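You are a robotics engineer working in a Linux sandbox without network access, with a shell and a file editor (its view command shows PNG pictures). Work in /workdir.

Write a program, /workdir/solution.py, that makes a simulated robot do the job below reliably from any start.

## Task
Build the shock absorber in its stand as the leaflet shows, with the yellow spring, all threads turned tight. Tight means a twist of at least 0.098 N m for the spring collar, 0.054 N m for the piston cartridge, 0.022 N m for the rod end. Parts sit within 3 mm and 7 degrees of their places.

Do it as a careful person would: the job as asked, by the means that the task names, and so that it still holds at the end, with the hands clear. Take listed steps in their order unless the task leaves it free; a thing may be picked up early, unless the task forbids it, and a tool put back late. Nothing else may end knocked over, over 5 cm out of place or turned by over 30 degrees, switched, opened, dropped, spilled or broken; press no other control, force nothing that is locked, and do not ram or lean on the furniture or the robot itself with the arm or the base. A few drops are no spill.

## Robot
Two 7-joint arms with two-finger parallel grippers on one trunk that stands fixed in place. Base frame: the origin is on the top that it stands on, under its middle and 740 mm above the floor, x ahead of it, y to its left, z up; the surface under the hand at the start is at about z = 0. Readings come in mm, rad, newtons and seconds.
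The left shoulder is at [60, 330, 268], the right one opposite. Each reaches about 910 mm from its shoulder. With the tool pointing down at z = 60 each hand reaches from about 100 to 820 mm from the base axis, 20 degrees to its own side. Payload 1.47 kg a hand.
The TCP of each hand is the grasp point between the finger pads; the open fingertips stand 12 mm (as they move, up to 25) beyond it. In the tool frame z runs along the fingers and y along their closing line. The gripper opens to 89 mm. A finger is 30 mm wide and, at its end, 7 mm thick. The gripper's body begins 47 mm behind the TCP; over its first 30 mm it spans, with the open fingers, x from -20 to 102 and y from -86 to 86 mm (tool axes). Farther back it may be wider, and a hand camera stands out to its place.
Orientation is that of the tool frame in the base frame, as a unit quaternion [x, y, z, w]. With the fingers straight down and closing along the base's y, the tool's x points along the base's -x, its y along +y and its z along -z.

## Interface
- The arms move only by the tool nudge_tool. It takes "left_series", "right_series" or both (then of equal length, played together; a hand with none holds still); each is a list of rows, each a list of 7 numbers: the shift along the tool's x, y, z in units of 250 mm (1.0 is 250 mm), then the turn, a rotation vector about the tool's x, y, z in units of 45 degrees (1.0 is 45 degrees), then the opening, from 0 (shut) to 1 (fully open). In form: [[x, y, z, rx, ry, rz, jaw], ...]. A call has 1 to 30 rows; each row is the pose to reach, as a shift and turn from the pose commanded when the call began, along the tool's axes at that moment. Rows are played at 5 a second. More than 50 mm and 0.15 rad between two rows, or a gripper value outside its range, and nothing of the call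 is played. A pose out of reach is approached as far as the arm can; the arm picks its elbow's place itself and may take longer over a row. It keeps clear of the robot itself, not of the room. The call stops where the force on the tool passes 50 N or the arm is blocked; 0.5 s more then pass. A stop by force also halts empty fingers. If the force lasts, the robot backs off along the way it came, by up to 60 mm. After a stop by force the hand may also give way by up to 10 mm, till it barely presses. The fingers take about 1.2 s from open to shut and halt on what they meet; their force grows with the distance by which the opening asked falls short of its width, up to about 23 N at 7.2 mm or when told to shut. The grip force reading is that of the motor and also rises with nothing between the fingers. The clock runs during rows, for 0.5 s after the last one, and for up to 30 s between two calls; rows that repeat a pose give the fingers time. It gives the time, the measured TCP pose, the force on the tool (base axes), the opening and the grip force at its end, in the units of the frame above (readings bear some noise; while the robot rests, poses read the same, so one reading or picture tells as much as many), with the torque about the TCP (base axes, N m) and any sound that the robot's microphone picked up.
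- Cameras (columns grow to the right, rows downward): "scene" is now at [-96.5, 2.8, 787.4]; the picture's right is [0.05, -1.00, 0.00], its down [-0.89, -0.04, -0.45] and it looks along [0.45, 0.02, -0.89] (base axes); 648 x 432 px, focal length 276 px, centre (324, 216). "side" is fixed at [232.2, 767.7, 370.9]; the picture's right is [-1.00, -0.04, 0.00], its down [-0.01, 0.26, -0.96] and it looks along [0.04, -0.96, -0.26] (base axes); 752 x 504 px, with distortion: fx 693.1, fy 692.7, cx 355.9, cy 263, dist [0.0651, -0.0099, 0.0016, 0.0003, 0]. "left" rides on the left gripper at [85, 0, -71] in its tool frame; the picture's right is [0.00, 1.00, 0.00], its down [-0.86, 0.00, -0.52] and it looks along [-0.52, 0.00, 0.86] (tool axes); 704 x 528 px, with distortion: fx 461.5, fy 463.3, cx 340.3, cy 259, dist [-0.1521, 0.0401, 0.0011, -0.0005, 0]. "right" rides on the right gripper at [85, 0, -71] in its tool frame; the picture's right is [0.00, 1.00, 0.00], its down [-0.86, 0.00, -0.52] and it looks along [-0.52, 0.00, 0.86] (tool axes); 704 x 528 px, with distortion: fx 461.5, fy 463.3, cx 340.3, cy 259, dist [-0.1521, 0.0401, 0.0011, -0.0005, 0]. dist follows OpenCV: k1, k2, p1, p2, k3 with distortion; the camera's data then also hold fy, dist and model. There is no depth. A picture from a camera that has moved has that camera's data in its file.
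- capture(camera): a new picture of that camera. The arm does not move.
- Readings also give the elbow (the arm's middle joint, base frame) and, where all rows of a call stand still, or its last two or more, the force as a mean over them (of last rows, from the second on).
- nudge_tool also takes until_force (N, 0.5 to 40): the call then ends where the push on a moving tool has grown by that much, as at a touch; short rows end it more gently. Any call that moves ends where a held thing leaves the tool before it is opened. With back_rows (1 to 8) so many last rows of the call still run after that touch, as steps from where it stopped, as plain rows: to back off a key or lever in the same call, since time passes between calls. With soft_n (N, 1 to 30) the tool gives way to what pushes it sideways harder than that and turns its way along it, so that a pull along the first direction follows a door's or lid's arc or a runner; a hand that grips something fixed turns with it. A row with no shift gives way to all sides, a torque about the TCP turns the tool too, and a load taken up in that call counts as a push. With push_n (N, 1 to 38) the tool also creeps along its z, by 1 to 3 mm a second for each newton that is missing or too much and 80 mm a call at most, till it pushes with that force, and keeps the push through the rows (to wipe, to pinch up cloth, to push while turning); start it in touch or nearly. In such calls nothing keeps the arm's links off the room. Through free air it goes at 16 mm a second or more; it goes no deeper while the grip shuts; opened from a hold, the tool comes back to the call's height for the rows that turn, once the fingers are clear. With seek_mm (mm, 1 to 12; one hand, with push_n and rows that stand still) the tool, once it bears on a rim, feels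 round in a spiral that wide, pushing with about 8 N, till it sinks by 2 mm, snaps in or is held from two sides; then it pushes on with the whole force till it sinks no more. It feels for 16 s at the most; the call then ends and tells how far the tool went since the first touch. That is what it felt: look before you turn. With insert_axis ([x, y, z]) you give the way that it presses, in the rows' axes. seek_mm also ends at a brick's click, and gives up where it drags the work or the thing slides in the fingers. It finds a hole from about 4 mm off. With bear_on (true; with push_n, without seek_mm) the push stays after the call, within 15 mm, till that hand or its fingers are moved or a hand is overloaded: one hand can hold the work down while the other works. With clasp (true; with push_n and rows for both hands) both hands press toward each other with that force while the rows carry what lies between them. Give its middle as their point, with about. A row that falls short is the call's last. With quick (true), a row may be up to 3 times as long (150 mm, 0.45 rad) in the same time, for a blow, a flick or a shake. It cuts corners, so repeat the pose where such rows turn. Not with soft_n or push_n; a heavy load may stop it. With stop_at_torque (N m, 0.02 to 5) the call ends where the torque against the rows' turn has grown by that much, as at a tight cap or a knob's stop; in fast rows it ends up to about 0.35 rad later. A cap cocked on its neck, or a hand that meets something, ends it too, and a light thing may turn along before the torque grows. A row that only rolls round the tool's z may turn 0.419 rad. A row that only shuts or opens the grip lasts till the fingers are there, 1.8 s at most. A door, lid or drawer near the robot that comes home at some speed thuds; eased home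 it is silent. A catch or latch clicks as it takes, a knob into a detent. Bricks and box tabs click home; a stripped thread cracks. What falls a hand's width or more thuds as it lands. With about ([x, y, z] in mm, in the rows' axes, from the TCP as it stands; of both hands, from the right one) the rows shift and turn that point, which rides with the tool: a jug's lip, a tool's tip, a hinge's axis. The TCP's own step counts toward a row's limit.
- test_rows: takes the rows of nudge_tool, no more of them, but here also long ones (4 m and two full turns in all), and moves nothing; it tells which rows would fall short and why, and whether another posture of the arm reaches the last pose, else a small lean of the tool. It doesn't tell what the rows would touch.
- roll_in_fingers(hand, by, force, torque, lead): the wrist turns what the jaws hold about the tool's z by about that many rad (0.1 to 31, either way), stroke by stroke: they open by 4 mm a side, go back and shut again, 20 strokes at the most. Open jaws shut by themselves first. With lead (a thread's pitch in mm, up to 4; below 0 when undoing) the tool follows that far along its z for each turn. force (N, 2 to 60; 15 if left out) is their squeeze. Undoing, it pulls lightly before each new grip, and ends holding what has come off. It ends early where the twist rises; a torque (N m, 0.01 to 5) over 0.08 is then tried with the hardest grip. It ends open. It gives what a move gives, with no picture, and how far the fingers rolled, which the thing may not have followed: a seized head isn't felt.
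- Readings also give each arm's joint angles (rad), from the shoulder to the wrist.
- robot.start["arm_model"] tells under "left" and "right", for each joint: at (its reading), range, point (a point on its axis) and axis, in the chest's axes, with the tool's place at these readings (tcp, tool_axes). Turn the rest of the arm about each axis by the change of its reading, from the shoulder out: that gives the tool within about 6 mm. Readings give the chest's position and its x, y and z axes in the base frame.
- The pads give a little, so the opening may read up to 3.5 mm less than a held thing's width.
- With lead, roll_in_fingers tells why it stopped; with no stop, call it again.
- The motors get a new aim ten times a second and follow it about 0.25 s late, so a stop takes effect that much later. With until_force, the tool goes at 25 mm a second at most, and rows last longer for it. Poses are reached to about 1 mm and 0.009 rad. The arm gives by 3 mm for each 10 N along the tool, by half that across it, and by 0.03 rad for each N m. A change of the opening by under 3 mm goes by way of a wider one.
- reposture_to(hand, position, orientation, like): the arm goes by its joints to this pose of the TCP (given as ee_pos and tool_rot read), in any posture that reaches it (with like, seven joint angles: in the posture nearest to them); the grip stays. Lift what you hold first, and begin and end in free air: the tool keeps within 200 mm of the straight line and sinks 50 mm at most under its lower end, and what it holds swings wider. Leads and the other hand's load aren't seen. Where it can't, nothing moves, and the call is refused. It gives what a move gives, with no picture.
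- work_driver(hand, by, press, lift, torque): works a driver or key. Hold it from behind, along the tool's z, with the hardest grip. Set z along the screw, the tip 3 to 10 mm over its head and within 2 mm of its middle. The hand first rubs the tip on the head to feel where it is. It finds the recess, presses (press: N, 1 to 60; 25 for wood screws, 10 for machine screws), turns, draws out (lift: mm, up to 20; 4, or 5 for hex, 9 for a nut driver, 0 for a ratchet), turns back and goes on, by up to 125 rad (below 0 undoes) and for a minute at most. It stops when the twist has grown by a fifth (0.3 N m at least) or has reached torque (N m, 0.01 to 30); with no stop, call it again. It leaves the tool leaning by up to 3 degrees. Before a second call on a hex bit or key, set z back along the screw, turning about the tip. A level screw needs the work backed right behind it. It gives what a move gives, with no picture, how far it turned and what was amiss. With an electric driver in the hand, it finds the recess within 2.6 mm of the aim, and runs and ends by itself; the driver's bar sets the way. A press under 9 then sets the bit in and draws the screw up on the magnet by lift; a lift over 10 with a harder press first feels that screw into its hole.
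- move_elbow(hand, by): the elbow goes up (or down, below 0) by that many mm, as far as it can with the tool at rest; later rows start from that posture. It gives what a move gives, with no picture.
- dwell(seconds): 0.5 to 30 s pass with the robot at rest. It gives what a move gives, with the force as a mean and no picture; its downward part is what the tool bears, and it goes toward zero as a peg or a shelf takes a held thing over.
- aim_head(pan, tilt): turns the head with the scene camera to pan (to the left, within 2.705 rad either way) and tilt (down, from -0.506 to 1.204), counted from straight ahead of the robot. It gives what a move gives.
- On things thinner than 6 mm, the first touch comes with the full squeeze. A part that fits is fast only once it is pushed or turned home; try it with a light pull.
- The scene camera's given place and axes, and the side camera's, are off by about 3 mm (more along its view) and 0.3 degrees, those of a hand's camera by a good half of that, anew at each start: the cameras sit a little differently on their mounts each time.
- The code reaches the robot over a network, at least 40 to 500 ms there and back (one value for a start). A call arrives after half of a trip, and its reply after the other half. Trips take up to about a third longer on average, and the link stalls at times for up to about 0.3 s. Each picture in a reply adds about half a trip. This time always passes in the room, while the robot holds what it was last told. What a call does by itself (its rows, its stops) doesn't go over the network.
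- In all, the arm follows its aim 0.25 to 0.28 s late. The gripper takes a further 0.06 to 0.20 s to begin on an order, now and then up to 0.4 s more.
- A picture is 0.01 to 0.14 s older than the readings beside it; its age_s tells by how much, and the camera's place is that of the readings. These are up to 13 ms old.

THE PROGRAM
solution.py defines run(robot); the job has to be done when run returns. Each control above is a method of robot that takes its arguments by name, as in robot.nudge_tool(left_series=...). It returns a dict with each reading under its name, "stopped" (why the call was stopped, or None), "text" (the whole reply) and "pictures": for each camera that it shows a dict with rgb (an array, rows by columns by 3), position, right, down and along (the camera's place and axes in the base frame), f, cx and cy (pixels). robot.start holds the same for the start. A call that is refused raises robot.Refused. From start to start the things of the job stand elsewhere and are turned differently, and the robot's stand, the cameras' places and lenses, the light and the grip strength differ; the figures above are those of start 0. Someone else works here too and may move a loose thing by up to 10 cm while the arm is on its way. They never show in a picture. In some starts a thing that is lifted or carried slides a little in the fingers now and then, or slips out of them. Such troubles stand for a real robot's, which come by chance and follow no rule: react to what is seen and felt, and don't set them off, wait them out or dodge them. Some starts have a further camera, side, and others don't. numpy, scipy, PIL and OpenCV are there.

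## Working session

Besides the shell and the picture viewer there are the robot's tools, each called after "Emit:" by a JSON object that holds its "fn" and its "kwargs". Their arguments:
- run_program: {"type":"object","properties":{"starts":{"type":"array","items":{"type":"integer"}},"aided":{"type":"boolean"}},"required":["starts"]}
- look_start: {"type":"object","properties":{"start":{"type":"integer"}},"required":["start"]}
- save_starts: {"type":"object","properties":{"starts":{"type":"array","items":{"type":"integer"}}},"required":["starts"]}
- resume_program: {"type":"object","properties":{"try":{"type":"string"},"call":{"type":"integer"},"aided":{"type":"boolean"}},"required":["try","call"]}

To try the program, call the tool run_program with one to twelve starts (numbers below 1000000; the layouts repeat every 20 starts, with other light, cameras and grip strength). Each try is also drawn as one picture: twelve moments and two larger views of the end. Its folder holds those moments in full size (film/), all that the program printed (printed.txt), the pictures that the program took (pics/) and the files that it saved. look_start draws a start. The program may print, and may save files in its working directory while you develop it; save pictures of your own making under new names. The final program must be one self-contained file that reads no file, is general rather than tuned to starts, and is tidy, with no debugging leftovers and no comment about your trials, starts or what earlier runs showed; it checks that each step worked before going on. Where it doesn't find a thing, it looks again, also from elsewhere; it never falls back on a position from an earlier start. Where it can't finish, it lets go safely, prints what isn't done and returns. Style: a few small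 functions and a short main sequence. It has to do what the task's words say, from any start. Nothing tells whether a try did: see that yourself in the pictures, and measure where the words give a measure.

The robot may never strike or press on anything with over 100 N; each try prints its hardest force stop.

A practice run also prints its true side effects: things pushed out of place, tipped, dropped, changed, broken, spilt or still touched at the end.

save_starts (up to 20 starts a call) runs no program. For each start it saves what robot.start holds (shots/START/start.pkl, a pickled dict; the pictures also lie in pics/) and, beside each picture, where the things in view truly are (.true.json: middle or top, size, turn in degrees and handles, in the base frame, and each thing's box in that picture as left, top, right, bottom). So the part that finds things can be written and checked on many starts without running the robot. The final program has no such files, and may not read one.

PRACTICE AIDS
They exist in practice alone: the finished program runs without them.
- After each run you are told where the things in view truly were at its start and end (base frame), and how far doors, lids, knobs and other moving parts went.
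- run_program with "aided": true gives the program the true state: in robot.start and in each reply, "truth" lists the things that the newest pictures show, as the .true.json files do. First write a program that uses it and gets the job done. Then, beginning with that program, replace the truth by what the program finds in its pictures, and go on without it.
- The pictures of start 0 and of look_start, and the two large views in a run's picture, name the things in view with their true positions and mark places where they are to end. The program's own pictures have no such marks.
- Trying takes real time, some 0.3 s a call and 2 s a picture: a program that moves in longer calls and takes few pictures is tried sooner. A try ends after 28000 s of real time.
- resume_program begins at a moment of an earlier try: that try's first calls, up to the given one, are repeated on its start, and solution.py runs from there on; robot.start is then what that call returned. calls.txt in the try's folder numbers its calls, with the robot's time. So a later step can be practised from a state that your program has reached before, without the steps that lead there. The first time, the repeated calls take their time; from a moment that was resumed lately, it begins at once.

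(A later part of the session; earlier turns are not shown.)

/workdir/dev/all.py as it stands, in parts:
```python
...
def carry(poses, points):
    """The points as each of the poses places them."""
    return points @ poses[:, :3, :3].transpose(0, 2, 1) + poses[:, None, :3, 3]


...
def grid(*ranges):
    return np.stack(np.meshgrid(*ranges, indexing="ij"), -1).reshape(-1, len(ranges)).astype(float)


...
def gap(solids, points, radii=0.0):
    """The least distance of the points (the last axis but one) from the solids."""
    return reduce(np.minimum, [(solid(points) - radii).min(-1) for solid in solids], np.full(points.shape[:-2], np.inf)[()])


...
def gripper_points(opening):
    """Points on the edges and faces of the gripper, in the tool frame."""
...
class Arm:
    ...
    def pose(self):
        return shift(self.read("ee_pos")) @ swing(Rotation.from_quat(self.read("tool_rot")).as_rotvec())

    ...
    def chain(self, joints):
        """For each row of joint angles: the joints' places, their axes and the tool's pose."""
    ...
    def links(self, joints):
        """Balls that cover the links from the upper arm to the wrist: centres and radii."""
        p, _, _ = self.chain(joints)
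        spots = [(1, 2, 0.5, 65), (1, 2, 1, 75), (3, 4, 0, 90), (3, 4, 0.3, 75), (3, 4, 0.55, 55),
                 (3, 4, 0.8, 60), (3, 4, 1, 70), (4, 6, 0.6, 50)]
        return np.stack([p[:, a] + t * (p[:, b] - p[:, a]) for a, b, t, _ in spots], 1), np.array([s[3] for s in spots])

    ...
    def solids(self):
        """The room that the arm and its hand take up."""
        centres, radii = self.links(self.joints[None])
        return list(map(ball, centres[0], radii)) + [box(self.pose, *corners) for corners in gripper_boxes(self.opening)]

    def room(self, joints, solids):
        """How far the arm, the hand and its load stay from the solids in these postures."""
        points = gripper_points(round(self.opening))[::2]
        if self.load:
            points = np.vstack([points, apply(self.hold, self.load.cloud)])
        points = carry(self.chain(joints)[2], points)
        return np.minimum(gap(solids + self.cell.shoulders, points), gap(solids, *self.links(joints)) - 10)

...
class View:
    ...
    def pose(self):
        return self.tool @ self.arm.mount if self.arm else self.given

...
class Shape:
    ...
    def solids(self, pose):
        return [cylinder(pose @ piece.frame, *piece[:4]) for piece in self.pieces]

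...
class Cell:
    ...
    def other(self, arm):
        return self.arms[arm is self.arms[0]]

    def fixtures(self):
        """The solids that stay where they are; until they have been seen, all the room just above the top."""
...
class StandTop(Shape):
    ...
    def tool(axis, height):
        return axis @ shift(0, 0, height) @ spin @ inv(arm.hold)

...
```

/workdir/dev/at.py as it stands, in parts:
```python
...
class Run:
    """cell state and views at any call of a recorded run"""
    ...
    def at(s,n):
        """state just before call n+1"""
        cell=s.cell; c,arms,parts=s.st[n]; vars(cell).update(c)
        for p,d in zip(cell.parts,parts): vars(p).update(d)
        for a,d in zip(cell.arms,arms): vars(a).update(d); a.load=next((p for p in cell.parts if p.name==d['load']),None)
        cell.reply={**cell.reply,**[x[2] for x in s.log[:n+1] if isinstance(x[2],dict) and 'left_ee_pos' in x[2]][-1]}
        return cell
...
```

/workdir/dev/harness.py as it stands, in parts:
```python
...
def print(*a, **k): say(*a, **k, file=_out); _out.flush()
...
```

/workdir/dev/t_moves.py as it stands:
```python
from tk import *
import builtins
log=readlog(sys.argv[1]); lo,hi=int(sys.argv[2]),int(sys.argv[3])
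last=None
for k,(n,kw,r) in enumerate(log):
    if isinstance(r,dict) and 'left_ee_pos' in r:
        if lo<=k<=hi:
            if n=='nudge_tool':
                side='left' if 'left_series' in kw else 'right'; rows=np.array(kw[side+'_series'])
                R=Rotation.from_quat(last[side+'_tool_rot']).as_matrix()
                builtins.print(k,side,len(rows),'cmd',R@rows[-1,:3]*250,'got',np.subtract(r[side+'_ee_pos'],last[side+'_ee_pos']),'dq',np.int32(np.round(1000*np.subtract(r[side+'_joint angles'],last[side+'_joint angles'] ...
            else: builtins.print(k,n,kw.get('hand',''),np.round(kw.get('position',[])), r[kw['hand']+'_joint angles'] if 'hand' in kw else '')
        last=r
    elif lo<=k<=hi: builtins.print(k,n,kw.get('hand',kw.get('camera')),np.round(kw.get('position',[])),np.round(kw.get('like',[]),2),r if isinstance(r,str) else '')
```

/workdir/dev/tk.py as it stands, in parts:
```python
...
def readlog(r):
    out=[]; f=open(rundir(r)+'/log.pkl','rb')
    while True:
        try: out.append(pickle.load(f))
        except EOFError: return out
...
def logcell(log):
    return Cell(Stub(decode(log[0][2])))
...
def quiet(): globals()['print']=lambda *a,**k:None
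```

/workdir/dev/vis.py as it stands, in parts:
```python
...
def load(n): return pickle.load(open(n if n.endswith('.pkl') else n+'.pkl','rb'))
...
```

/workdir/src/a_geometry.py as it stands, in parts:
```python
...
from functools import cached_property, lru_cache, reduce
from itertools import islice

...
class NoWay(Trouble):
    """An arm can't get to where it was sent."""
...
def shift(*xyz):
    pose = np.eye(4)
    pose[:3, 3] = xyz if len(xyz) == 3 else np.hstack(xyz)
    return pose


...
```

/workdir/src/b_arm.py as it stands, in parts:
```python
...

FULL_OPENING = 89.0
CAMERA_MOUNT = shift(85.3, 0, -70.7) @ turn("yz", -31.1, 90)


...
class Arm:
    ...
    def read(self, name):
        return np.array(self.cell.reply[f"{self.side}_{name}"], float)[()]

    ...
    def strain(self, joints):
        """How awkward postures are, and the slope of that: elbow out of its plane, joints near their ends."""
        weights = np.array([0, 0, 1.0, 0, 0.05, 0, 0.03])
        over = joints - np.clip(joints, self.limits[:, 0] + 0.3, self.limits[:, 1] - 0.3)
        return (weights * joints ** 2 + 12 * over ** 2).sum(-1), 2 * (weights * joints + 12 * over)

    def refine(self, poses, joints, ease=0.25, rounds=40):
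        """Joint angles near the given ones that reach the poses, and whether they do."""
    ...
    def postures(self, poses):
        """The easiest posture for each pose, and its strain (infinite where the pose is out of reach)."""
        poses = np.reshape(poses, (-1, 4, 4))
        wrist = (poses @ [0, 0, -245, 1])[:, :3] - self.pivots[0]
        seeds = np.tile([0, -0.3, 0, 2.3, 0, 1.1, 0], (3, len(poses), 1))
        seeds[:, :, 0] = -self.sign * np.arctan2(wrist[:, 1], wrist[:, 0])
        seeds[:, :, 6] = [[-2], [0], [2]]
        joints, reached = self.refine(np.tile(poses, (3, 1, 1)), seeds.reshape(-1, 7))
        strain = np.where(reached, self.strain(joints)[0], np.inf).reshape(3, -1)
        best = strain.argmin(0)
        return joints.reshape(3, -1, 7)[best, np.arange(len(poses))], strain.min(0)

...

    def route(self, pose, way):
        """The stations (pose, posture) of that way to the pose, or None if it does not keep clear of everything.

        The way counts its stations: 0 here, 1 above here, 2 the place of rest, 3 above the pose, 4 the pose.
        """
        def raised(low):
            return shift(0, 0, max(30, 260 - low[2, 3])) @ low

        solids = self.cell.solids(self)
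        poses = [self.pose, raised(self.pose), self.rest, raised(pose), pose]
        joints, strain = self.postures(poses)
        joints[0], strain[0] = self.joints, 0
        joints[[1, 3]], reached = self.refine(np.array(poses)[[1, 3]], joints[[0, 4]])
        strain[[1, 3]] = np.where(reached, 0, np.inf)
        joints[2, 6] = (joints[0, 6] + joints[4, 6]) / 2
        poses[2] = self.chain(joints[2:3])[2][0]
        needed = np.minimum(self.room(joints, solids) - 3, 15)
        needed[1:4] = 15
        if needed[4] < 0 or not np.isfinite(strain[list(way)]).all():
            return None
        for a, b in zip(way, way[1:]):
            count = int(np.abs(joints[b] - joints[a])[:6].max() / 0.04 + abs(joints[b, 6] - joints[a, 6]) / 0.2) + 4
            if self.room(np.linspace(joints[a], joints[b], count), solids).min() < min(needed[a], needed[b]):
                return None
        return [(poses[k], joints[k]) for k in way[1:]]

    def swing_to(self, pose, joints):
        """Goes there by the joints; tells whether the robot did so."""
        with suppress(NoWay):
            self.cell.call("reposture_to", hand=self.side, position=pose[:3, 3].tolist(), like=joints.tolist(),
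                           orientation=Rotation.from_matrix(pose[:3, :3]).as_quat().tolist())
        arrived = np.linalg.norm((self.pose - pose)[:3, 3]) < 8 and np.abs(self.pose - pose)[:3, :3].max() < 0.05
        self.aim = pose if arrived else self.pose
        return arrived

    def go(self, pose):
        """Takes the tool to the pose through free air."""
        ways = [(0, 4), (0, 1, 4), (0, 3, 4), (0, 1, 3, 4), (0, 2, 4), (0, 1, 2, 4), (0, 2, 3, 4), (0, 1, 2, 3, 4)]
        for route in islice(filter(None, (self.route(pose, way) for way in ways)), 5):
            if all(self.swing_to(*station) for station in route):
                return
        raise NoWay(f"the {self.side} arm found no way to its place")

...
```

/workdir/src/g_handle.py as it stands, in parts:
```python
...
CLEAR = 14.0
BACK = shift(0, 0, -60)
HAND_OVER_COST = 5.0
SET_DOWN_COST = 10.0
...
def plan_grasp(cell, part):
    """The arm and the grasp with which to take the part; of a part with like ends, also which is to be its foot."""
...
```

Emit:
{"fn": "run_program", "kwargs": {"starts": [20,21,22,23], "aided": true}}

```text
start 20: the program ran to its end; ended at 348 s after 256 calls; force stops 0; side effects: none; picture: runs/024_start20/film.png
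truly, at the start (base frame, mm): shock body middle [274.0, 26.0, 47.0], turned -90.0 degrees; bump stop middle [395.0, -274.0, 14.0], turned -87.0 degrees; yellow spring middle [438.0, 120.0, 39.0], turned 171.0 degrees; spring cup middle [427.0, -175.0, 10.0], turned 104.0 degrees; spring collar middle [186.0, -177.0, 4.0], turned 116.0 degrees; piston cartridge middle [401.0, -235.0, 43.0], turned 123.0 degrees; rod end middle [391.0, 168.0, 13.0], turned 89.0 degrees; green spring middle [359.0, -269.0, 48.0], turned -90.0 degrees; shock leaflet middle [607.0, -146.0, 133.0], turned -94.0 degrees; shock stand middle [289.0, -84.0, 21.0], turned -90.0 degrees; shock board middle [319.0, -84.0, 12.0], turned -90.0 degrees
truly, at the end (base frame, mm): shock body middle [274.0, 26.0, 47.0], turned -90.0 degrees; bump stop middle [395.0, -274.0, 14.0], turned -87.0 degrees; yellow spring middle [438.0, 120.0, 39.0], turned 171.0 degrees; spring cup middle [427.0, -175.0, 10.0], turned 104.0 degrees; spring collar middle [186.0, -177.0, 4.0], turned 116.0 degrees; piston cartridge middle [401.0, -235.0, 43.0], turned 123.0 degrees; rod end middle [391.0, 168.0, 13.0], turned 89.0 degrees; green spring middle [359.0, -269.0, 48.0], turned -90.0 degrees

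start 21: the program ran to its end; ended at 428 s after 277 calls; force stops 0; side effects: none; picture: runs/024_start21/film.png
truly, at the start (base frame, mm): shock body middle [274.0, -24.0, 47.0], turned -90.0 degrees; bump stop middle [398.0, 45.0, 14.0], turned -127.0 degrees; yellow spring middle [176.0, -84.0, 13.0], turned 91.0 degrees; spring cup middle [214.0, -153.0, 12.0], turned -122.0 degrees; spring collar middle [398.0, 97.0, 13.0], turned -65.0 degrees; piston cartridge middle [341.0, -246.0, 43.0], turned 37.0 degrees; rod end middle [386.0, -280.0, 22.0], turned 77.0 degrees; green spring middle [359.0, -319.0, 48.0], turned -90.0 degrees; shock leaflet middle [596.0, -160.0, 133.0], turned -86.0 degrees; shock stand middle [289.0, -134.0, 21.0], turned -90.0 degrees; shock board middle [319.0, -134.0, 12.0], turned -90.0 degrees
truly, at the end (base frame, mm): shock body middle [274.0, -24.0, 47.0], turned -90.0 degrees; bump stop middle [398.0, 45.0, 14.0], turned -127.0 degrees; yellow spring middle [176.0, -84.0, 13.0], turned 91.0 degrees; spring cup middle [214.0, -153.0, 12.0], turned -122.0 degrees; spring collar middle [398.0, 97.0, 13.0], turned -65.0 degrees; piston cartridge middle [341.0, -246.0, 43.0], turned 37.0 degrees; rod end middle [386.0, -280.0, 22.0], turned 77.0 degrees; green spring middle [359.0, -319.0, 48.0], turned -90.0 degrees; folded blue t-shirt middle [313.0, 615.0, 31.0], turned -89.0 degrees

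start 22: the program ran to its end; ended at 380 s after 263 calls; force stops 0; side effects: none; picture: runs/024_start22/film.png
truly, at the start (base frame, mm): shock body middle [274.0, -24.0, 47.0], turned -90.0 degrees; bump stop middle [335.0, -205.0, 14.0], turned 163.0 degrees; yellow spring middle [202.0, -162.0, 39.0], turned -71.0 degrees; spring cup middle [184.0, -248.0, 6.0], turned 21.0 degrees; spring collar middle [403.0, 92.0, 13.0], turned -129.0 degrees; piston cartridge middle [244.0, 74.0, 43.0], turned 19.0 degrees; rod end middle [229.0, -75.0, 22.0], turned 4.0 degrees; green spring middle [359.0, -319.0, 48.0], turned -90.0 degrees; shock stand middle [289.0, -134.0, 21.0], turned -90.0 degrees; shock board middle [319.0, -134.0, 12.0], turned -90.0 degrees; shock leaflet middle [596.0, -119.0, 133.0], turned -99.0 degrees
truly, at the end (base frame, mm): shock body middle [274.0, -24.0, 47.0], turned -90.0 degrees; bump stop middle [335.0, -205.0, 14.0], turned 163.0 degrees; yellow spring middle [202.0, -162.0, 39.0], turned -71.0 degrees; spring cup middle [184.0, -248.0, 6.0], turned 21.0 degrees; spring collar middle [403.0, 92.0, 13.0], turned -129.0 degrees; piston cartridge middle [244.0, 74.0, 43.0], turned 19.0 degrees; rod end middle [229.0, -75.0, 22.0], turned 4.0 degrees; green spring middle [359.0, -319.0, 48.0], turned -90.0 degrees; folded blue t-shirt middle [313.0, 615.0, 31.0], turned -89.0 degrees

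start 23: the program ran to its end; ended at 375 s after 270 calls; force stops 0; side effects: none; picture: runs/024_start23/film.png
truly, at the start (base frame, mm): shock body middle [174.0, 126.0, 47.0], turned -90.0 degrees; bump stop middle [332.0, -49.0, 7.0], turned 93.0 degrees; yellow spring middle [70.0, -67.0, 39.0], turned 137.0 degrees; spring cup middle [135.0, -175.0, 15.0], turned -115.0 degrees; spring collar middle [290.0, 259.0, 12.0], turned 117.0 degrees; piston cartridge middle [127.0, 115.0, 43.0], turned 59.0 degrees; rod end middle [223.0, 272.0, 5.0], turned 172.0 degrees; shock leaflet middle [464.0, -87.0, 133.0], turned -88.0 degrees; blue t-shirt middle [472.0, 784.0, 30.0], its own corners (two of the hem, then the upper outer ends) [[550.0, 698.0, 25.0], [564.0, 743.0, 30.0], [521.0, 907.0, 21.0], [549.0, 770.0, 73.0]], the middle of its top edge [428.0, 840.0, 13.0], 20% lying open; green spring middle [259.0, -169.0, 48.0], turned -90.0 degrees; folded blue t-shirt middle [214.0, 765.0, 31.0], turned -89.0 degrees; shock board middle [219.0, 16.0, 12.0], turned -90.0 degrees; folded blue t-shirt middle [222.0, 769.0, 10.0], turned -91.0 degrees; shock stand middle [189.0, 16.0, 21.0], turned -90.0 degrees
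truly, at the end (base frame, mm): shock body middle [174.0, 126.0, 47.0], turned -90.0 degrees; bump stop middle [332.0, -49.0, 7.0], turned 93.0 degrees; yellow spring middle [70.0, -67.0, 39.0], turned 137.0 degrees; spring cup middle [135.0, -175.0, 15.0], turned -115.0 degrees; spring collar middle [290.0, 259.0, 12.0], turned 117.0 degrees; piston cartridge middle [127.0, 115.0, 43.0], turned 59.0 degrees; rod end middle [223.0, 272.0, 5.0], turned 172.0 degrees; green spring middle [259.0, -169.0, 48.0], turned -90.0 degrees; shock leaflet middle [464.0, -87.0, 133.0], turned -88.0 degrees
```

```bash
cd /workdir && python - <<'E'
import pickle,glob,numpy as np
np.set_printoptions(precision=2,suppress=True,linewidth=200)
R=[r for f in glob.glob('runs/024_*/res.pkl') for r in pickle.load(open(f,'rb'))]
for s in ['settle','open','g0.5','g1']:
    E=np.array([e for a,st,b,e in R if st==s]); n=np.linalg.norm(E,axis=2)
    print(s,len(E),'rms by step',np.sqrt((n**2).mean(0)),'P<0.6',(n<0.6).mean(0))
    if s=='open':
        print(' about own mean',np.sqrt(((E-E.mean(1,keepdims=True))**2).sum(2).mean()*7/6),' successive diff',np.sqrt((np.diff(E,axis=1)**2).sum(2).mean()), 'lag2',np.sqrt(((E[:,2:]-E[:,:-2])**2).sum(2).mean()))
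E
head -12 runs/024_start20/out.txt
```

```text
settle 32 rms by step [0.56 0.65 0.77] P<0.6 [0.66 0.62 0.56]
open 32 rms by step [0.6  0.65 0.71 0.68 0.63 0.7  0.67] P<0.6 [0.66 0.72 0.62 0.59 0.56 0.56 0.56]
 about own mean 0.5740416444159859  successive diff 0.7424621202458747 lag2 0.8149386479975038
g0.5 32 rms by step [0.67 0.57 0.63 0.86 0.77 0.61 0.65] P<0.6 [0.66 0.66 0.62 0.38 0.5  0.72 0.66]
g1 32 rms by step [0.71 0.74 0.81 0.79 0.84 0.7  0.67] P<0.6 [0.53 0.44 0.5  0.41 0.47 0.47 0.5 ]
left settle [[-0.1, 0.0], [-0.2, 0.0], [0.0, -0.1]]
left open [[-0.2, 0.1], [0.1, 0.2], [-0.1, -0.0], [0.3, -0.4], [0.0, -0.3], [0.0, -0.2], [0.2, -0.1]]
left g0.5 [[0.7, 0.2], [-0.5, -0.2], [-0.6, -0.4], [0.9, 0.6], [-0.3, -0.4], [-0.4, -0.3], [-0.4, -0.2]]
left g1 [[0.3, 0.1], [-1.0, -0.4], [0.3, 0.5], [0.0, -0.7], [0.6, 0.4], [-0.3, 0.4], [0.1, -0.0]]
left settle [[-0.3, 0.4], [-0.2, 0.2], [-0.2, -0.1]]
left open [[-0.5, 0.2], [-0.6, 0.4], [-0.4, -0.3], [-0.2, -0.1], [0.0, -0.5], [-0.2, -0.3], [0.0, -0.6]]
left g0.5 [[0.2, -0.2], [0.1, 0.4], [0.2, 0.3], [0.2, 0.2], [0.1, -0.7], [-0.0, -0.4], [-0.1, -0.3]]
left g1 [[0.5, -0.6], [-0.6, 0.2], [-0.5, 0.2], [0.4, 0.1], [0.5, -0.1], [-0.4, 0.0], [-0.4, -0.1]]
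left settle [[0.1, 0.1], [0.1, -0.1], [0.1, 0.1]]
left open [[-0.8, 0.1], [-0.3, 0.0], [-0.4, -0.2], [-0.3, -0.1], [-0.5, -0.1], [-0.4, -0.5], [-0.2, -0.3]]
left g0.5 [[-0.2, -0.1], [-0.1, -0.0], [0.0, -0.1], [-0.1, -0.1], [0.0, -0.2], [0.0, -0.3], [0.4, 0.7]]
left g1 [[-0.1, 0.4], [-0.1, 0.2], [-0.5, -0.7], [1.1, -0.1], [-0.1, 0.2], [-0.5, -0.4], [-0.1, 0.5]]
```

```bash
cd /workdir/dev && cat > t_ref.py <<'E'
from at import *
import builtins
P=builtins.print
for run in sys.argv[1:]:
    R=Run(run); seen=set()
    for k,(n,kw,r) in enumerate(R.log):
        if n=='reposture_to' and isinstance(r,str):
            cell=R.at(k-1); arm=cell.arms[kw['hand']=='right']; j=np.array(kw['like']); T=arm.chain(j[None])[2][0]
            key=(kw['hand'],tuple(np.round(kw['position'],-1)),tuple(np.round(arm.pose[:3,3],-1)))
            if key in seen: continue
            seen.add(key)
            f=cell.fixtures(); pole=f[1:6]; path=np.linspace(arm.joints,j,30)
            pts=carry(arm.chain(path)[2],gripper_points(89)[::2])
            P(run[4:],k,kw['hand'][0],'from',arm.pose[:3,3].round(),'to',np.round(kw['position']),'z',T[:3,2].round(1),'x',T[:3,0].round(1),'j',j.round(1),'| hand-pole end %.0f min %.0f'%(gap(pole,pts[-1]),gap(pole,pts).min()),'hand-sh %.0f'%gap(cell.shoulders,pts).min(),'links-pole %.0f'%gap(pole,*arm.links(path)).min(),'other %.0f'%arm.room(path,cell.other(arm).solids()).min(), r[:12])
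E
OMP_NUM_THREADS=1 python t_ref.py 023_start16 023_start4 023_start10 023_start1 023_start3 023_start0 023_start9 023_start14 2>&1 | cut -c1-230 | head -70
```

```text
start16 302 r from [141. -20. 260.] to [ 96.  94. 118.] z [ 0.1 -0.4 -0.9] x [-0.2  0.9 -0.4] j [ 1.5  0.3 -0.   2.  -0.1  1.3 -0.2] | hand-pole end 37 min 37 hand-sh 37 links-pole 50 other 37 it found no 
start16 303 r from [141. -20. 260.] to [ 96.  94. 260.] z [ 0.1 -0.4 -0.9] x [-0.2  0.9 -0.4] j [ 1.6  0.2  0.   1.7 -0.1  1.7 -0.3] | hand-pole end 63 min 63 hand-sh 37 links-pole 72 other 37 it found no 
start16 305 r from [141. -20. 290.] to [ 96.  94. 260.] z [ 0.1 -0.4 -0.9] x [-0.2  0.9 -0.4] j [ 1.6  0.2  0.   1.7 -0.1  1.7 -0.3] | hand-pole end 63 min 63 hand-sh 37 links-pole 72 other 37 it found no 
start16 307 r from [ 340. -381.  400.] to [ 96.  94. 118.] z [ 0.1 -0.4 -0.9] x [-0.2  0.9 -0.4] j [ 1.5  0.3 -0.   2.  -0.1  1.3 -0.2] | hand-pole end 37 min 37 hand-sh 37 links-pole 50 other 37 it found no 
start16 391 l from [340. 380. 400.] to [  84. -148.  139.] z [-0. -0. -1.] x [-0.8  0.6  0. ] j [ 1.5  0.1  0.   2.1 -0.   0.9 -2.2] | hand-pole end 34 min 34 hand-sh 49 links-pole 50 other 63 it found no 
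start16 393 l from [340. 380. 431.] to [  84. -148.  139.] z [-0. -0. -1.] x [-0.8  0.6  0. ] j [ 1.5  0.1  0.   2.1 -0.   0.9 -2.2] | hand-pole end 34 min 34 hand-sh 49 links-pole 50 other 63 it found no 
start16 394 l from [340. 380. 431.] to [  84. -148.  260.] z [-0. -0. -1.] x [-0.8  0.6  0. ] j [ 1.5  0.   0.   1.9 -0.   1.2 -2.2] | hand-pole end 49 min 49 hand-sh 49 links-pole 73 other 63 it found no 
start16 396 l from [340. 380. 461.] to [  84. -148.  260.] z [-0. -0. -1.] x [-0.8  0.6  0. ] j [ 1.5  0.   0.   1.9 -0.   1.2 -2.2] | hand-pole end 49 min 49 hand-sh 49 links-pole 73 other 63 it found no 
start16 549 l from [  85. -147.  261.] to [  84. -148.  139.] z [-0. -0. -1.] x [-0.3  1.   0. ] j [ 1.5  0.1  0.   2.1 -0.   0.9 -2.9] | hand-pole end 36 min 36 hand-sh 59 links-pole 50 other 59 it found no 
start16 552 l from [  84. -148.  260.] to [  84. -148.  139.] z [-0. -0. -1.] x [-0.3  1.   0. ] j [ 1.5  0.1  0.   2.1 -0.   0.9 -2.9] | hand-pole end 36 min 36 hand-sh 59 links-pole 50 other 59 it found no 
start4 405 l from [ 169. -211.   94.] to [ 169. -211.  260.] z [-0.   0.1 -1. ] x [ 0.3 -1.  -0.2] j [ 1.4  0.4 -0.   1.4  0.   1.5  0.1] | hand-pole end 214 min 180 hand-sh 17 links-pole 88 other 17 it found no 
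start4 411 l from [340. 380. 400.] to [ 136. -178.   94.] z [ 0.2 -0.  -1. ] x [-1.   0.3 -0.2] j [ 1.5  0.3  0.   2.1 -0.2  0.7 -1.8] | hand-pole end 98 min 98 hand-sh 22 links-pole 63 other 22 it found no 
start4 416 l from [340. 380. 400.] to [ 136. -178.  260.] z [ 0.2 -0.  -1. ] x [-1.   0.3 -0.2] j [ 1.5  0.1  0.   1.9 -0.2  1.1 -1.9] | hand-pole end 108 min 108 hand-sh 23 links-pole 87 other 23 it found no 
start4 424 l from [ 139. -172.   94.] to [ 139. -172.  260.] z [ 0.1 -0.1 -1. ] x [-0.9  0.5 -0.2] j [ 1.5  0.   0.   1.9 -0.1  1.1 -2.1] | hand-pole end 91 min 78 hand-sh 26 links-pole 67 other 44 it found no 
start10 157 r from [225. 118.  82.] to [135. 155.  83.] z [ 0.4 -0.1 -0.9] x [-0.9  0.2 -0.4] j [ 1.6  0.4 -0.   2.  -0.5  0.9 -1. ] | hand-pole end 55 min 51 hand-sh 25 links-pole 31 other 25 it found no 
start10 159 r from [225. 117. 260.] to [135. 155.  83.] z [ 0.4 -0.1 -0.9] x [-0.9  0.2 -0.4] j [ 1.6  0.4 -0.   2.  -0.5  0.9 -1. ] | hand-pole end 55 min 55 hand-sh 22 links-pole 31 other 22 it found no 
start10 160 r from [225. 117. 260.] to [135. 155. 260.] z [ 0.4 -0.1 -0.9] x [-0.9  0.2 -0.4] j [ 1.6  0.1  0.   1.8 -0.4  1.3 -1.2] | hand-pole end 107 min 102 hand-sh 24 links-pole 48 other 24 it found no 
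start10 162 r from [225. 117. 290.] to [135. 155. 260.] z [ 0.4 -0.1 -0.9] x [-0.9  0.2 -0.4] j [ 1.6  0.1  0.   1.8 -0.4  1.3 -1.2] | hand-pole end 107 min 103 hand-sh 24 links-pole 48 other 24 it found no 
start10 164 r from [ 340. -379.  400.] to [135. 155.  83.] z [ 0.4 -0.1 -0.9] x [-0.9  0.2 -0.4] j [ 1.6  0.4 -0.   2.  -0.5  0.9 -1. ] | hand-pole end 55 min 55 hand-sh 39 links-pole 31 other 39 it found no 
start10 194 r from [ 340. -381.  400.] to [136. 188.  88.] z [ 0.2  0.  -1. ] x [-1.  -0.  -0.2] j [ 1.5  0.3  0.   2.1 -0.4  0.7 -1.4] | hand-pole end 85 min 85 hand-sh 16 links-pole 55 other 33 it found no 
start10 196 r from [ 340. -380.  430.] to [136. 188.  88.] z [ 0.2  0.  -1. ] x [-1.  -0.  -0.2] j [ 1.5  0.3  0.   2.1 -0.4  0.7 -1.4] | hand-pole end 85 min 85 hand-sh 16 links-pole 55 other 33 it found no 
start10 197 r from [ 340. -380.  430.] to [136. 188. 260.] z [ 0.2  0.  -1. ] x [-1.  -0.  -0.2] j [ 1.5  0.1  0.   1.8 -0.3  1.2 -1.5] | hand-pole end 135 min 135 hand-sh 20 links-pole 76 other 33 it found no 
start10 199 r from [ 340. -381.  460.] to [136. 188. 260.] z [ 0.2  0.  -1. ] x [-1.  -0.  -0.2] j [ 1.5  0.1  0.   1.8 -0.3  1.2 -1.5] | hand-pole end 135 min 135 hand-sh 20 links-pole 76 other 33 it found no 
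start1 477 l from [339. 380. 400.] to [ 167. -166.   90.] z [ 0.4  0.1 -0.9] x [-0.9 -0.2 -0.4] j [ 1.5  0.4 -0.   2.  -0.5  0.9 -1. ] | hand-pole end 77 min 77 hand-sh 28 links-pole 56 other 28 it found no 
start1 482 l from [340. 380. 400.] to [ 167. -166.  260.] z [ 0.4  0.1 -0.9] x [-0.9 -0.2 -0.4] j [ 1.5  0.2  0.   1.8 -0.4  1.3 -1.2] | hand-pole end 140 min 140 hand-sh 48 links-pole 73 other 48 it found no 
start1 487 l from [ 165. -153.  260.] to [ 165. -153.   90.] z [ 0.4  0.  -0.9] x [-0.9 -0.  -0.4] j [ 1.5  0.3 -0.   2.1 -0.6  0.8 -1.2] | hand-pole end 74 min 74 hand-sh 46 links-pole 49 other 46 it found no 
```

```bash
cd /workdir/dev && cat > t_ref2.py <<'E'
from tk import *
import builtins
P=builtins.print
rows=[]
for d in sorted(glob.glob('/workdir/runs/02[23]_*')):
    log=readlog(d.split('/')[-1]); cell=logcell(log)
    for n,kw,r in log:
        if n=='reposture_to':
            arm=cell.arms[kw['hand']=='right']; j=np.array(kw['like']); p,_,T=arm.chain(j[None])
            rows.append((isinstance(r,str),arm.sign,*j,*p[0,3],*p[0,4],*T[0,:3,3]))
rows=np.array(rows); pickle.dump(rows,open('/tmp/rep.pkl','wb'))
for lo in np.arange(1.0,1.7,0.05):
    m=(rows[:,2]>lo)&(rows[:,2]<=lo+0.05); P(round(lo,2),int(m.sum()),int(rows[m,0].sum()))
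m=rows[:,2]>1.3; u=np.unique(np.c_[rows[m,:1],rows[m,2:3].round(2),rows[m,9:12].round(-1)*np.c_[np.ones(m.sum()),rows[m,1],np.ones(m.sum())],rows[m,12:15].round(-1)*np.c_[np.ones(m.sum()),rows[m,1],np.ones(m.sum())]],axis=0)
u=u[np.argsort(u[:,5])]; P(u[:45])
E
OMP_NUM_THREADS=1 python t_ref2.py
```

```text
1.0 102 0
1.05 122 0
1.1 132 0
1.15 117 0
1.2 85 0
1.25 109 0
1.3 118 0
1.35 107 2
1.4 125 64
1.45 96 45
1.5 92 61
1.55 22 5
1.6 9 2
1.65 0 0
[[   0.      2.28  180.    470.    500.    -40.    210.    510.  ]
 [   0.      2.28  180.    470.    500.    -40.    200.    510.  ]
 [   0.      2.14  150.    470.    510.    -20.    200.    360.  ]
 [   0.      2.13  150.    470.    510.    -20.    200.    370.  ]
 [   0.      2.02  140.    500.    500.      0.    200.    370.  ]
 [   0.      1.64   70.    500.    510.     50.    150.    490.  ]
 [   1.      1.6    60.    240.    550.     50.   -110.    500.  ]
 [   0.      1.45   30.    530.    490.     60.    180.    480.  ]
 [   0.      1.59   60.    480.    530.     60.    150.    400.  ]
 [   0.      1.59   60.    430.    550.     60.    150.    330.  ]
 [   1.      1.57   60.    180.    520.     60.   -110.    330.  ]
 [   0.      1.57   60.    270.    560.     60.    -50.    430.  ]
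 [   0.      1.41   30.    530.    490.     70.    180.    480.  ]
 [   0.      1.52   50.    450.    540.     70.    120.    410.  ]
 [   0.      1.45   30.    520.    490.     70.    170.    480.  ]
 [   0.      1.51   60.    350.    560.     70.     10.    480.  ]
 [   0.      1.5    50.    410.    550.     70.    120.    350.  ]
 [   0.      1.47   50.    460.    540.     70.    110.    480.  ]
 [   0.      1.51   60.    360.    560.     70.     20.    480.  ]
 [   0.      1.53   60.    520.    500.     70.    190.    380.  ]
 [   0.      1.54   60.    270.    560.     70.    -80.    520.  ]
 [   1.      1.55   60.    230.    550.     70.   -120.    520.  ]
 [   1.      1.55   60.    190.    530.     70.   -120.    370.  ]
 [   0.      1.49   50.    420.    550.     70.     80.    480.  ]
 [   0.      1.51   50.    460.    540.     70.    170.    330.  ]
 [   0.      1.56   60.    330.    570.     70.    -10.    460.  ]
 [   0.      1.58   60.    540.    480.     70.    190.    500.  ]
 [   0.      1.55   60.    240.    550.     70.    -90.    420.  ]
 [   0.      1.44   40.    460.    540.     80.    110.    480.  ]
 [   0.      1.4    30.    520.    490.     80.    200.    370.  ]
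 [   0.      1.41   30.    540.    480.     80.    200.    390.  ]
 [   0.      1.45   40.    450.    540.     80.    100.    480.  ]
 [   0.      1.46   50.    420.    550.     80.     80.    480.  ]
 [   0.      1.5    60.    360.    560.     80.     70.    370.  ]
 [   0.      1.46   50.    430.    550.     80.     90.    480.  ]
 [   0.      1.49   60.    360.    560.     80.     70.    370.  ]
 [   0.      1.49   60.    350.    560.     80.     10.    480.  ]
 [   1.      1.51   70.    240.    550.     80.    -70.    390.  ]
 [   0.      1.53   60.    270.    560.     80.    -80.    490.  ]
 [   0.      1.52   60.    280.    560.     80.    -70.    540.  ]
 [   1.      1.54   60.    230.    550.     80.   -120.    500.  ]
 [   1.      1.52   60.    270.    560.     80.    -70.    510.  ]
 [   1.      1.52   60.    240.    550.     80.    -70.    390.  ]
 [   1.      1.52   60.    240.    550.     80.   -100.    500.  ]
 [   1.      1.48   70.    240.    550.     80.    -70.    390.  ]]
```

```bash
cd /workdir/dev && OMP_NUM_THREADS=1 python t_moves.py 023_start16 368 378; OMP_NUM_THREADS=1 python t_moves.py 023_start9 630 648
```

```text
368 capture right [] [] 
369 reposture_to right [  36. -147.  119.] [2.101, -0.789, 0.021, 3.012, -0.374, 1.166, -0.836]
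370 right 2 cmd [ 0.  0. -0.] got [0.1 0.  0.2] dq [-1  0 -2  0  2  2  0] Fz 0.4 
371 capture right [] [] 
372 left 2 cmd [0. 0. 0.] got [0. 0. 0.] dq [0 0 0 0 0 0 0] Fz 0.5 
373 right 2 cmd [ 0.  0. -0.] got [0. 0. 0.] dq [0 0 0 0 0 0 0] Fz 0.1 
374 right 3 cmd [-24.31  -0.07  54.85] got [-25.1  -0.1  54.1] dq [  49  -30   61 -150   89  188   -9] Fz -1.0 
375 reposture_to right [  11. -147.  260.] [2.222, -0.867, 0.028, 2.639, -0.304, 1.628, -0.88]
376 reposture_to right [ 340. -380.  400.] [-0.098, -0.613, -0.051, 2.089, -0.03, 1.667, -1.714]
377 right 2 cmd [0. 0. 0.] got [ 0.   0.4 -0.2] dq [ 0  0  0  0  0 -2  0] Fz 0.0 
378 reposture_to right [ 85. -98. 117.] [1.478, -0.278, 0.017, 2.648, -0.028, 1.194, -0.063]
630 left 5 cmd [-0.06 -0.04 25.  ] got [ 0.8 -0.8 24.4] dq [  -1 -103    3  -14    5  117   -3] Fz 0.5 
631 left 3 cmd [-0.13 -0.09 55.  ] got [-1.1  1.3 54.2] dq [  -6 -195    5  -52    7  246   -6] Fz -0.2 
632 reposture_to left [ 290. -130.  189.] [1.073, 0.171, 0.031, 1.951, 0.005, 1.004, -2.033]
633 left 2 cmd [-0. -0.  0.] got [-0.1  0.1 -0.1] dq [-1  0  2  0  0  0 -9] Fz 0.1 
634 right 2 cmd [0. 0. 0.] got [0. 0. 0.] dq [0 0 0 0 0 0 0] Fz -0.2 
635 reposture_to right [ 307. -196.  206.] [-0.033, -0.567, 0.019, 2.707, 0.689, 1.299, 0.997]
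636 right 2 cmd [0. 0. 0.] got [0.1 0.  0.2] dq [ 2  0  0 -2  0  0  0] Fz 0.5 
637 capture right [] [] 
638 reposture_to right [ 340. -380.  400.] [-0.12, -0.616, -0.037, 2.093, -0.019, 1.662, 0.674]
639 reposture_to right [ 357. -131.  206.] [0.389, 0.162, 0.021, 1.937, 0.255, 1.677, 0.356]
640 right 2 cmd [-0.  0.  0.] got [-0.3  0.2  0.1] dq [-2 -1  2  4  0 -1  0] Fz 0.2 
641 capture right [] [] 
642 capture left [] [] 
643 right 2 cmd [-0. -0.  0.] got [0. 0. 0.] dq [0 0 0 0 0 0 0] Fz 0.3 
644 right 3 cmd [37.88 -0.15 46.53] got [36.9 -0.4 47. ] dq [ -22   76  -11 -239  -12  164   11] Fz 0.0 
645 reposture_to right [ 340. -380.  400.] [-0.093, -0.611, -0.054, 2.089, -0.028, 1.667, -1.71]
646 left 2 cmd [-0.  0.  0.] got [0.  0.1 0. ] dq [0 0 0 0 0 0 0] Fz 0.4 
647 left 3 cmd [-0.05 -0.04 50.  ] got [-0.5  1.  49.3] dq [ -9 -47   9 -85   0 132   0] Fz 0.5 
648 reposture_to left [259.  26.  76.] [0.972, -0.072, 0.019, 2.625, 0.003, 0.588, -2.414]
```

```bash
cd /workdir/dev && python - <<'E'
import pickle,numpy as np
np.set_printoptions(precision=2,suppress=True,linewidth=200)
r=pickle.load(open('/tmp/rep.pkl','rb')); s=r[:,1]
F=np.c_[r[:,0],r[:,2:4],r[:,5],r[:,9],r[:,10]*s,r[:,11],r[:,12],r[:,13]*s,r[:,14],r[:,15],r[:,16]*s,r[:,17]]
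m=(F[:,8]<-20)&(F[:,7]<150)|(F[:,0]>0)
U=np.unique(np.c_[F[m,:1],F[m,1:4].round(1),F[m,4:].round(-1)],axis=0); U=U[np.lexsort((U[:,7],U[:,0]))]
import matplotlib; matplotlib.use('Agg'); import matplotlib.pyplot as plt
fig,a=plt.subplots(1,3,figsize=(15,5))
for ax,(i,j) in zip(a,[(7,8),(1,2),(4,5)]):
    mm=F[:,1]>1.1
    ax.scatter(F[mm&(F[:,0]==0),i],F[mm&(F[:,0]==0),j],s=8,c='g'); ax.scatter(F[F[:,0]>0,i],F[F[:,0]>0,j],s=25,c='r',marker='x'); ax.grid()
a[0].set_title('wrist x,y'); a[1].set_title('j1,j2'); a[2].set_title('elbow x,y')
plt.tight_layout(); plt.savefig('m.png',dpi=80)
E
```

```text
Traceback (most recent call last):
  File "<stdin>", line 7, in <module>
ModuleNotFoundError: No module named 'matplotlib'
```

View /workdir/dev/m.png

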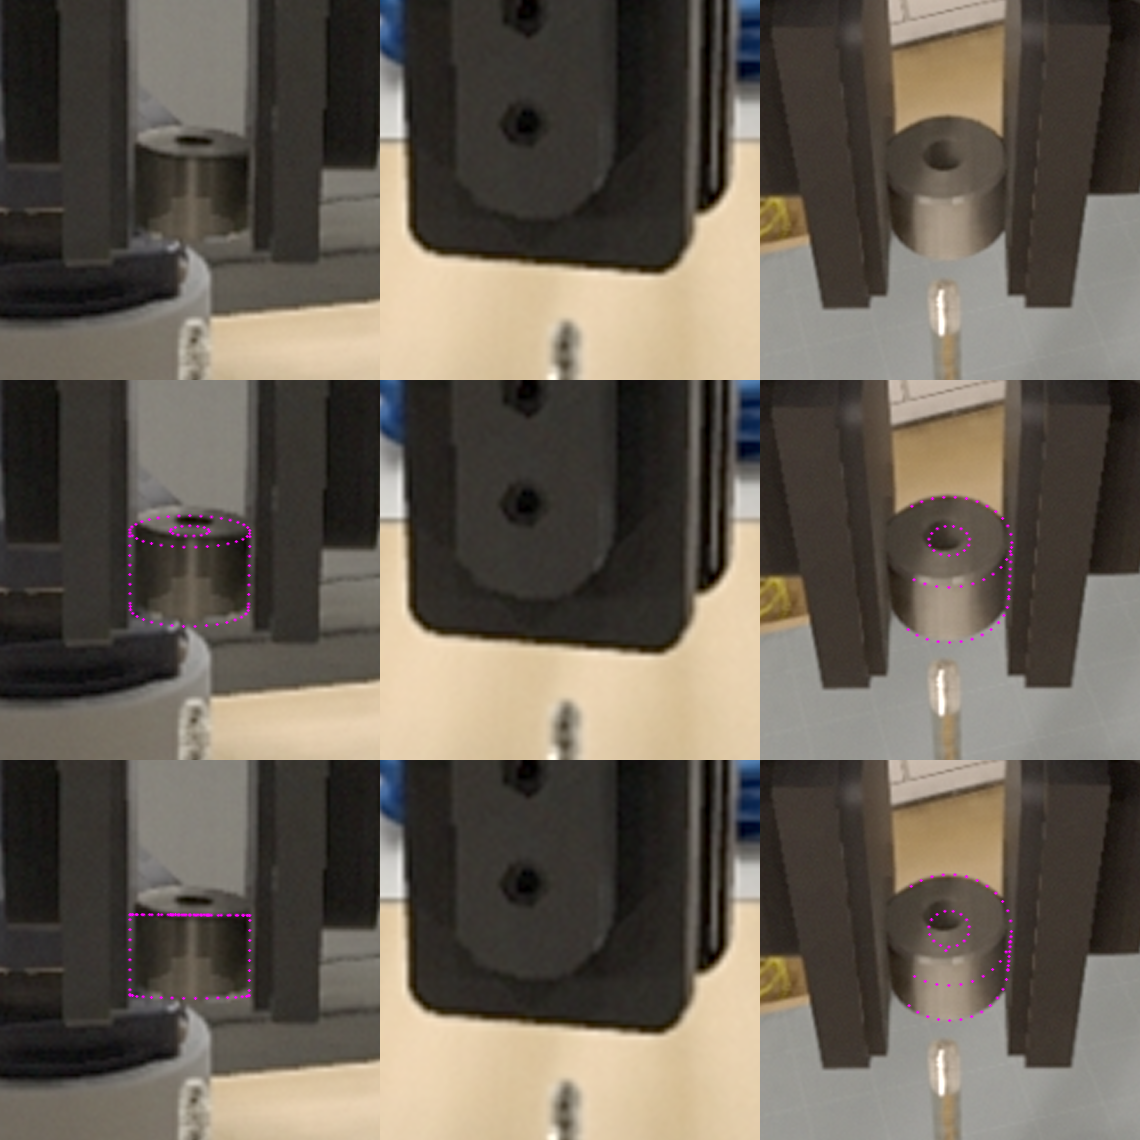

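```bash
cd /workdir/dev && python - <<'E'
import pickle,numpy as np
np.set_printoptions(precision=2,suppress=True,linewidth=200)
r=pickle.load(open('/tmp/rep.pkl','rb')); s=r[:,1]
def table(x,y,xs,ys):
    print('      '+''.join(f'{a:7.2f}' if abs(xs[1])<9 else f'{a:7.0f}' for a in xs[:-1]))
    for b0,b1 in zip(ys,ys[1:]):
        row=''
        for a0,a1 in zip(xs,xs[1:]):
            m=(x>=a0)&(x<a1)&(y>=b0)&(y<b1); row+=f'{int(r[m,0].sum())}/{m.sum()}'.rjust(7) if m.any() else '      .'
        print(f'{b0:6.1f}'+row)
print('wrist x (cols), y(rows)'); table(r[:,12],r[:,13]*s,np.arange(40,240,20),np.arange(-200,60,30))
print('j1,j2'); table(r[:,2],r[:,3],np.arange(1.25,1.7,.05),np.arange(-.4,.6,.1))
E
```

```text
wrist x (cols), y(rows)
           40     60     80    100    120    140    160    180    200
-200.0      .      .      .      .      .      .    2/3    0/9    0/1
-170.0      .      .      .      .      .      .    0/7    0/2    0/1
-140.0      .  10/10    2/2      .      .    0/4    0/3    0/1      .
-110.0    2/2    0/1  11/11    2/2  56/59    0/2   0/24    0/7    0/8
 -80.0      .    0/6  85/90    1/2      .    0/9   0/16    0/1    0/6
 -50.0    0/1      .    0/2    0/5   0/37   0/11    0/2    0/4      .
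 -20.0      .    0/7    0/4   8/24    0/1   0/10   0/23    0/5   0/31
  10.0      .   0/15    0/2    0/5   0/18   0/14    0/5    0/3    0/1
j1,j2
         1.25   1.30   1.35   1.40   1.45   1.50   1.55   1.60
  -0.4    0/5   0/11    0/5    0/5    0/4      .      .      .
  -0.3   0/10    0/7   0/21    0/9   0/10   0/15      .      .
  -0.2   0/13    0/8    0/1    0/7    0/3      .    0/7      .
  -0.1   0/10    0/7   0/34   8/12  28/29  28/29      .      .
  -0.0   0/14    0/8    0/7    0/5    3/5   8/17    0/1      .
   0.1    0/1   0/13    0/5  56/57    5/6  20/21    2/2    2/2
   0.2    0/4   0/23      .    0/1    6/6    0/1      .      .
   0.3    0/3    0/2    0/6    0/2    3/3    5/5    3/3      .
   0.4    0/1    0/5    2/2      .      .      .      .      .
```

```bash
cd /workdir && python - <<'E'
p='src/b_arm.py'; s=open(p).read()
a=s.index("    def route(self, pose, way):"); b=s.index("    def swing_to(")
s=s[:a]+'''    def stations(self, pose):
        """Poses and postures: here, drawn back, raised, at rest; then the same, in reverse order, for the given pose."""
        def chain_from(end, joints):
            poses = np.array([end, end @ BACK, shift(0, 0, max(30, 260 - end[2, 3])) @ end])
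            eased, reached = self.refine(poses, np.tile(joints, (3, 1)))
            resting = np.append(rest[:6], joints[6])
            return [(end, joints), *zip(poses[1:][reached[1:]], eased[1:][reached[1:]]), (self.chain(resting[None])[2][0], resting)]

        (rest, goal), strain = self.postures([self.rest, pose])
        if np.isinf(strain[1]):
            raise NoWay(f"the {self.side} arm does not reach there")
        return chain_from(self.pose, self.joints) + chain_from(pose, goal)[::-1]

    def routes(self, pose):
        """The ways to the pose that keep clear of everything, as lists of stations, the shortest first."""
        @lru_cache(None)
        def clear(a, b):
            count = int(np.abs(joints[b] - joints[a])[:6].max() / 0.04 + abs(joints[b, 6] - joints[a, 6]) / 0.2) + 4
            return self.room(np.linspace(joints[a], joints[b], count), solids).min() > min(needed[a], needed[b])

        stations, solids = self.stations(pose), self.cell.solids(self)
        joints, last = np.array([posture for _, posture in stations]), len(stations) - 1
        needed = self.room(joints, solids) - 3
        needed = np.append(min(needed[0], 15), needed[1:].clip(0, 15))
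        for count in range(last):
            for way in combinations(range(1, last), count):
                if all(clear(a, b) for a, b in zip((0, *way), (*way, last))):
                    yield [stations[k] for k in (*way, last)]

'''+s[b:]
a=s.index("        ways = [(0, 4), (0, 1, 4)"); b=s.index("        raise NoWay(f\"the {self.side} arm found no way")
s=s[:a]+'''        for attempt in range(4):
            route = next(islice(self.routes(pose), 2 * attempt, None), None)
            if route is None:
                break
            if all(self.swing_to(*station) for station in route):
                return
'''+s[b:]
s=s.replace('''        joints, reached = self.refine(np.tile(poses, (3, 1, 1)), seeds.reshape(-1, 7))
''','''        joints, reached = self.refine(np.tile(poses, (3, 1, 1)), seeds.reshape(-1, 7))
        x, y, _ = self.chain(joints)[0][:, 4].T
        reached &= (x > 145) | (self.sign * y > -5)
''')
s=s.replace('''        """The easiest posture for each pose, and its strain (infinite where the pose is out of reach)."""''','''        """The easiest posture for each pose, and its strain (infinite out of reach, or close across the robot's chest)."""''')
s=s.replace('''FULL_OPENING = 89.0
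''','''FULL_OPENING = 89.0
BACK = shift(0, 0, -60)
''')
open(p,'w').write(s)
p='src/g_handle.py'; s=open(p).read()
s=s.replace("BACK = shift(0, 0, -60)\n","")
open(p,'w').write(s)
p='src/a_geometry.py'; s=open(p).read()
s=s.replace("from itertools import islice","from itertools import combinations, islice")
open(p,'w').write(s)
E
cat > dev/t_route.py <<'E'
from at import *
import builtins
P=builtins.print; quiet()
def show(arm,pose):
    t=time.time(); st=arm.stations(pose); P(' room',arm.room(np.array([j for _,j in st]),arm.cell.solids(arm)).round())
    rs=list(islice(arm.routes(pose),3)); P(' ',[[p[:3,3].round().tolist() for p,j in r] for r in rs],round(time.time()-t,2))
R=Run('023_start9'); cell=R.at(642); show(cell.arms[1],cell.arms[1].rest)
R=Run('023_start16'); cell=R.at(371); part=cell.parts[4]; part.pose=shift(84.4,-147.8,0); arm,g=plan_grasp(cell,part); P(arm.side,part.pose@g.tool); arm.opening=g.width+CLEAR; show(arm,part.pose@g.tool@BACK)
E
cd dev; OMP_NUM_THREADS=1 python t_route.py
```

```text
 room [ 24.  39.  17. 152. 135. 159. 174. 135.]
  [[[395.0, -131.0, 253.0], [340.0, -380.0, 400.0]], [[340.0, -380.0, 400.0], [340.0, -380.0, 400.0]], [[395.0, -131.0, 253.0], [340.0, -380.0, 400.0], [340.0, -380.0, 400.0]]] 0.6
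right [[   0.48    0.87   -0.13   86.21]
 [   0.84   -0.5    -0.22 -144.66]
 [  -0.26    0.     -0.97   78.52]
 [   0.      0.      0.      1.  ]]
 room [ 38.  34.  50. 175. 175.  77.  62.  43.]
  [[[36.0, -147.0, 260.0], [340.0, -380.0, 400.0], [94.0, -131.0, 136.0]], [[36.0, -147.0, 260.0], [340.0, -380.0, 400.0], [94.0, -131.0, 136.0]], [[11.0, -147.0, 174.0], [36.0, -147.0, 260.0], [340.0, -380.0, 400.0], [94.0, -131.0, 136.0]]] 0.51
```

```bash
cd /workdir/dev && python - <<'E' > t_route2.py
print(open('t_route.py').read().split("R=Run")[0])
print('''
for run,n in [('023_start16',371),('023_start16',444),('023_start10',615)]:
    R=Run(run); n=max(k for k in R.caps if k<=n+2); cell=R.at(n); part=next(p for p in cell.parts if p.height is None); P(n,part.name,part.pose[:3,3])
    cell.tried.clear(); arm,g=plan_grasp(cell,part); P(arm.side,(part.pose@g.tool)[:3].T); arm.opening=g.width+CLEAR; P(arm.pose[:3,3],arm.joints); show(arm,part.pose@g.tool@BACK)
''')
E
OMP_NUM_THREADS=1 python t_route2.py
```

```text
371 yellow spring [  84.39 -147.83   -0.63]
right [[   0.48    0.84   -0.26]
 [   0.87   -0.5    -0.  ]
 [  -0.13   -0.22   -0.97]
 [  86.18 -144.68   77.89]]
[  35.7 -146.9  119.4] [ 2.1  -0.79  0.02  3.01 -0.37  1.17 -0.84]
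 room [ 38.  34.  50. 175. 175.  77.  62.  43.]
  [[[36.0, -147.0, 260.0], [340.0, -380.0, 400.0], [94.0, -131.0, 136.0]], [[36.0, -147.0, 260.0], [340.0, -380.0, 400.0], [94.0, -131.0, 136.0]], [[11.0, -147.0, 174.0], [36.0, -147.0, 260.0], [340.0, -380.0, 400.0], [94.0, -131.0, 136.0]]] 0.65
441 yellow spring [  84.21 -147.78   -0.33]
right [[   0.6     0.76   -0.26]
 [   0.79   -0.62   -0.  ]
 [  -0.16   -0.2    -0.97]
 [  86.45 -144.93   78.2 ]]
[  34.5 -147.8  116.8] [ 2.1  -0.78  0.02  3.02 -0.37  1.16 -0.83]
 room [ 37.  35.  51. 175. 175.  80.  68.  43.]
  [[[34.0, -148.0, 260.0], [340.0, -380.0, 400.0], [96.0, -133.0, 136.0]], [[34.0, -148.0, 260.0], [340.0, -380.0, 400.0], [96.0, -133.0, 136.0]], [[10.0, -148.0, 172.0], [34.0, -148.0, 260.0], [340.0, -380.0, 400.0], [96.0, -133.0, 136.0]]] 0.61
614 rod end [280.7  115.95  14.5 ]
left [[ -0.77   0.38  -0.51]
 [  0.47   0.88  -0.04]
 [  0.44  -0.27  -0.86]
 [262.9  126.67  40.15]]
[294.9 164.9  93.7] [ 0.38 -0.32 -0.02  2.81  0.58  0.81  0.98]Traceback (most recent call last):
  File "/workdir/dev/t_route2.py", line 11, in <module>
    cell.tried.clear(); arm,g=plan_grasp(cell,part); P(arm.side,(part.pose@g.tool)[:3].T); arm.opening=g.width+CLEAR; P(arm.pose[:3,3],arm.joints); show(arm,part.pose@g.tool@BACK)
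                                                                                                                                                    ~~~~^^^^^^^^^^^^^^^^^^^^^^^^^^^
  File "/workdir/dev/t_route2.py", line 5, in show
    t=time.time(); st=arm.stations(pose); P(' room',arm.room(np.array([j for _,j in st]),arm.cell.solids(arm)).round())
                      ~~~~~~~~~~~~^^^^^^
  File "/workdir/dev/all.py", line 279, in stations
    raise NoWay(f"the {self.side} arm does not reach there")
tk.NoWay: the left arm does not reach there
```

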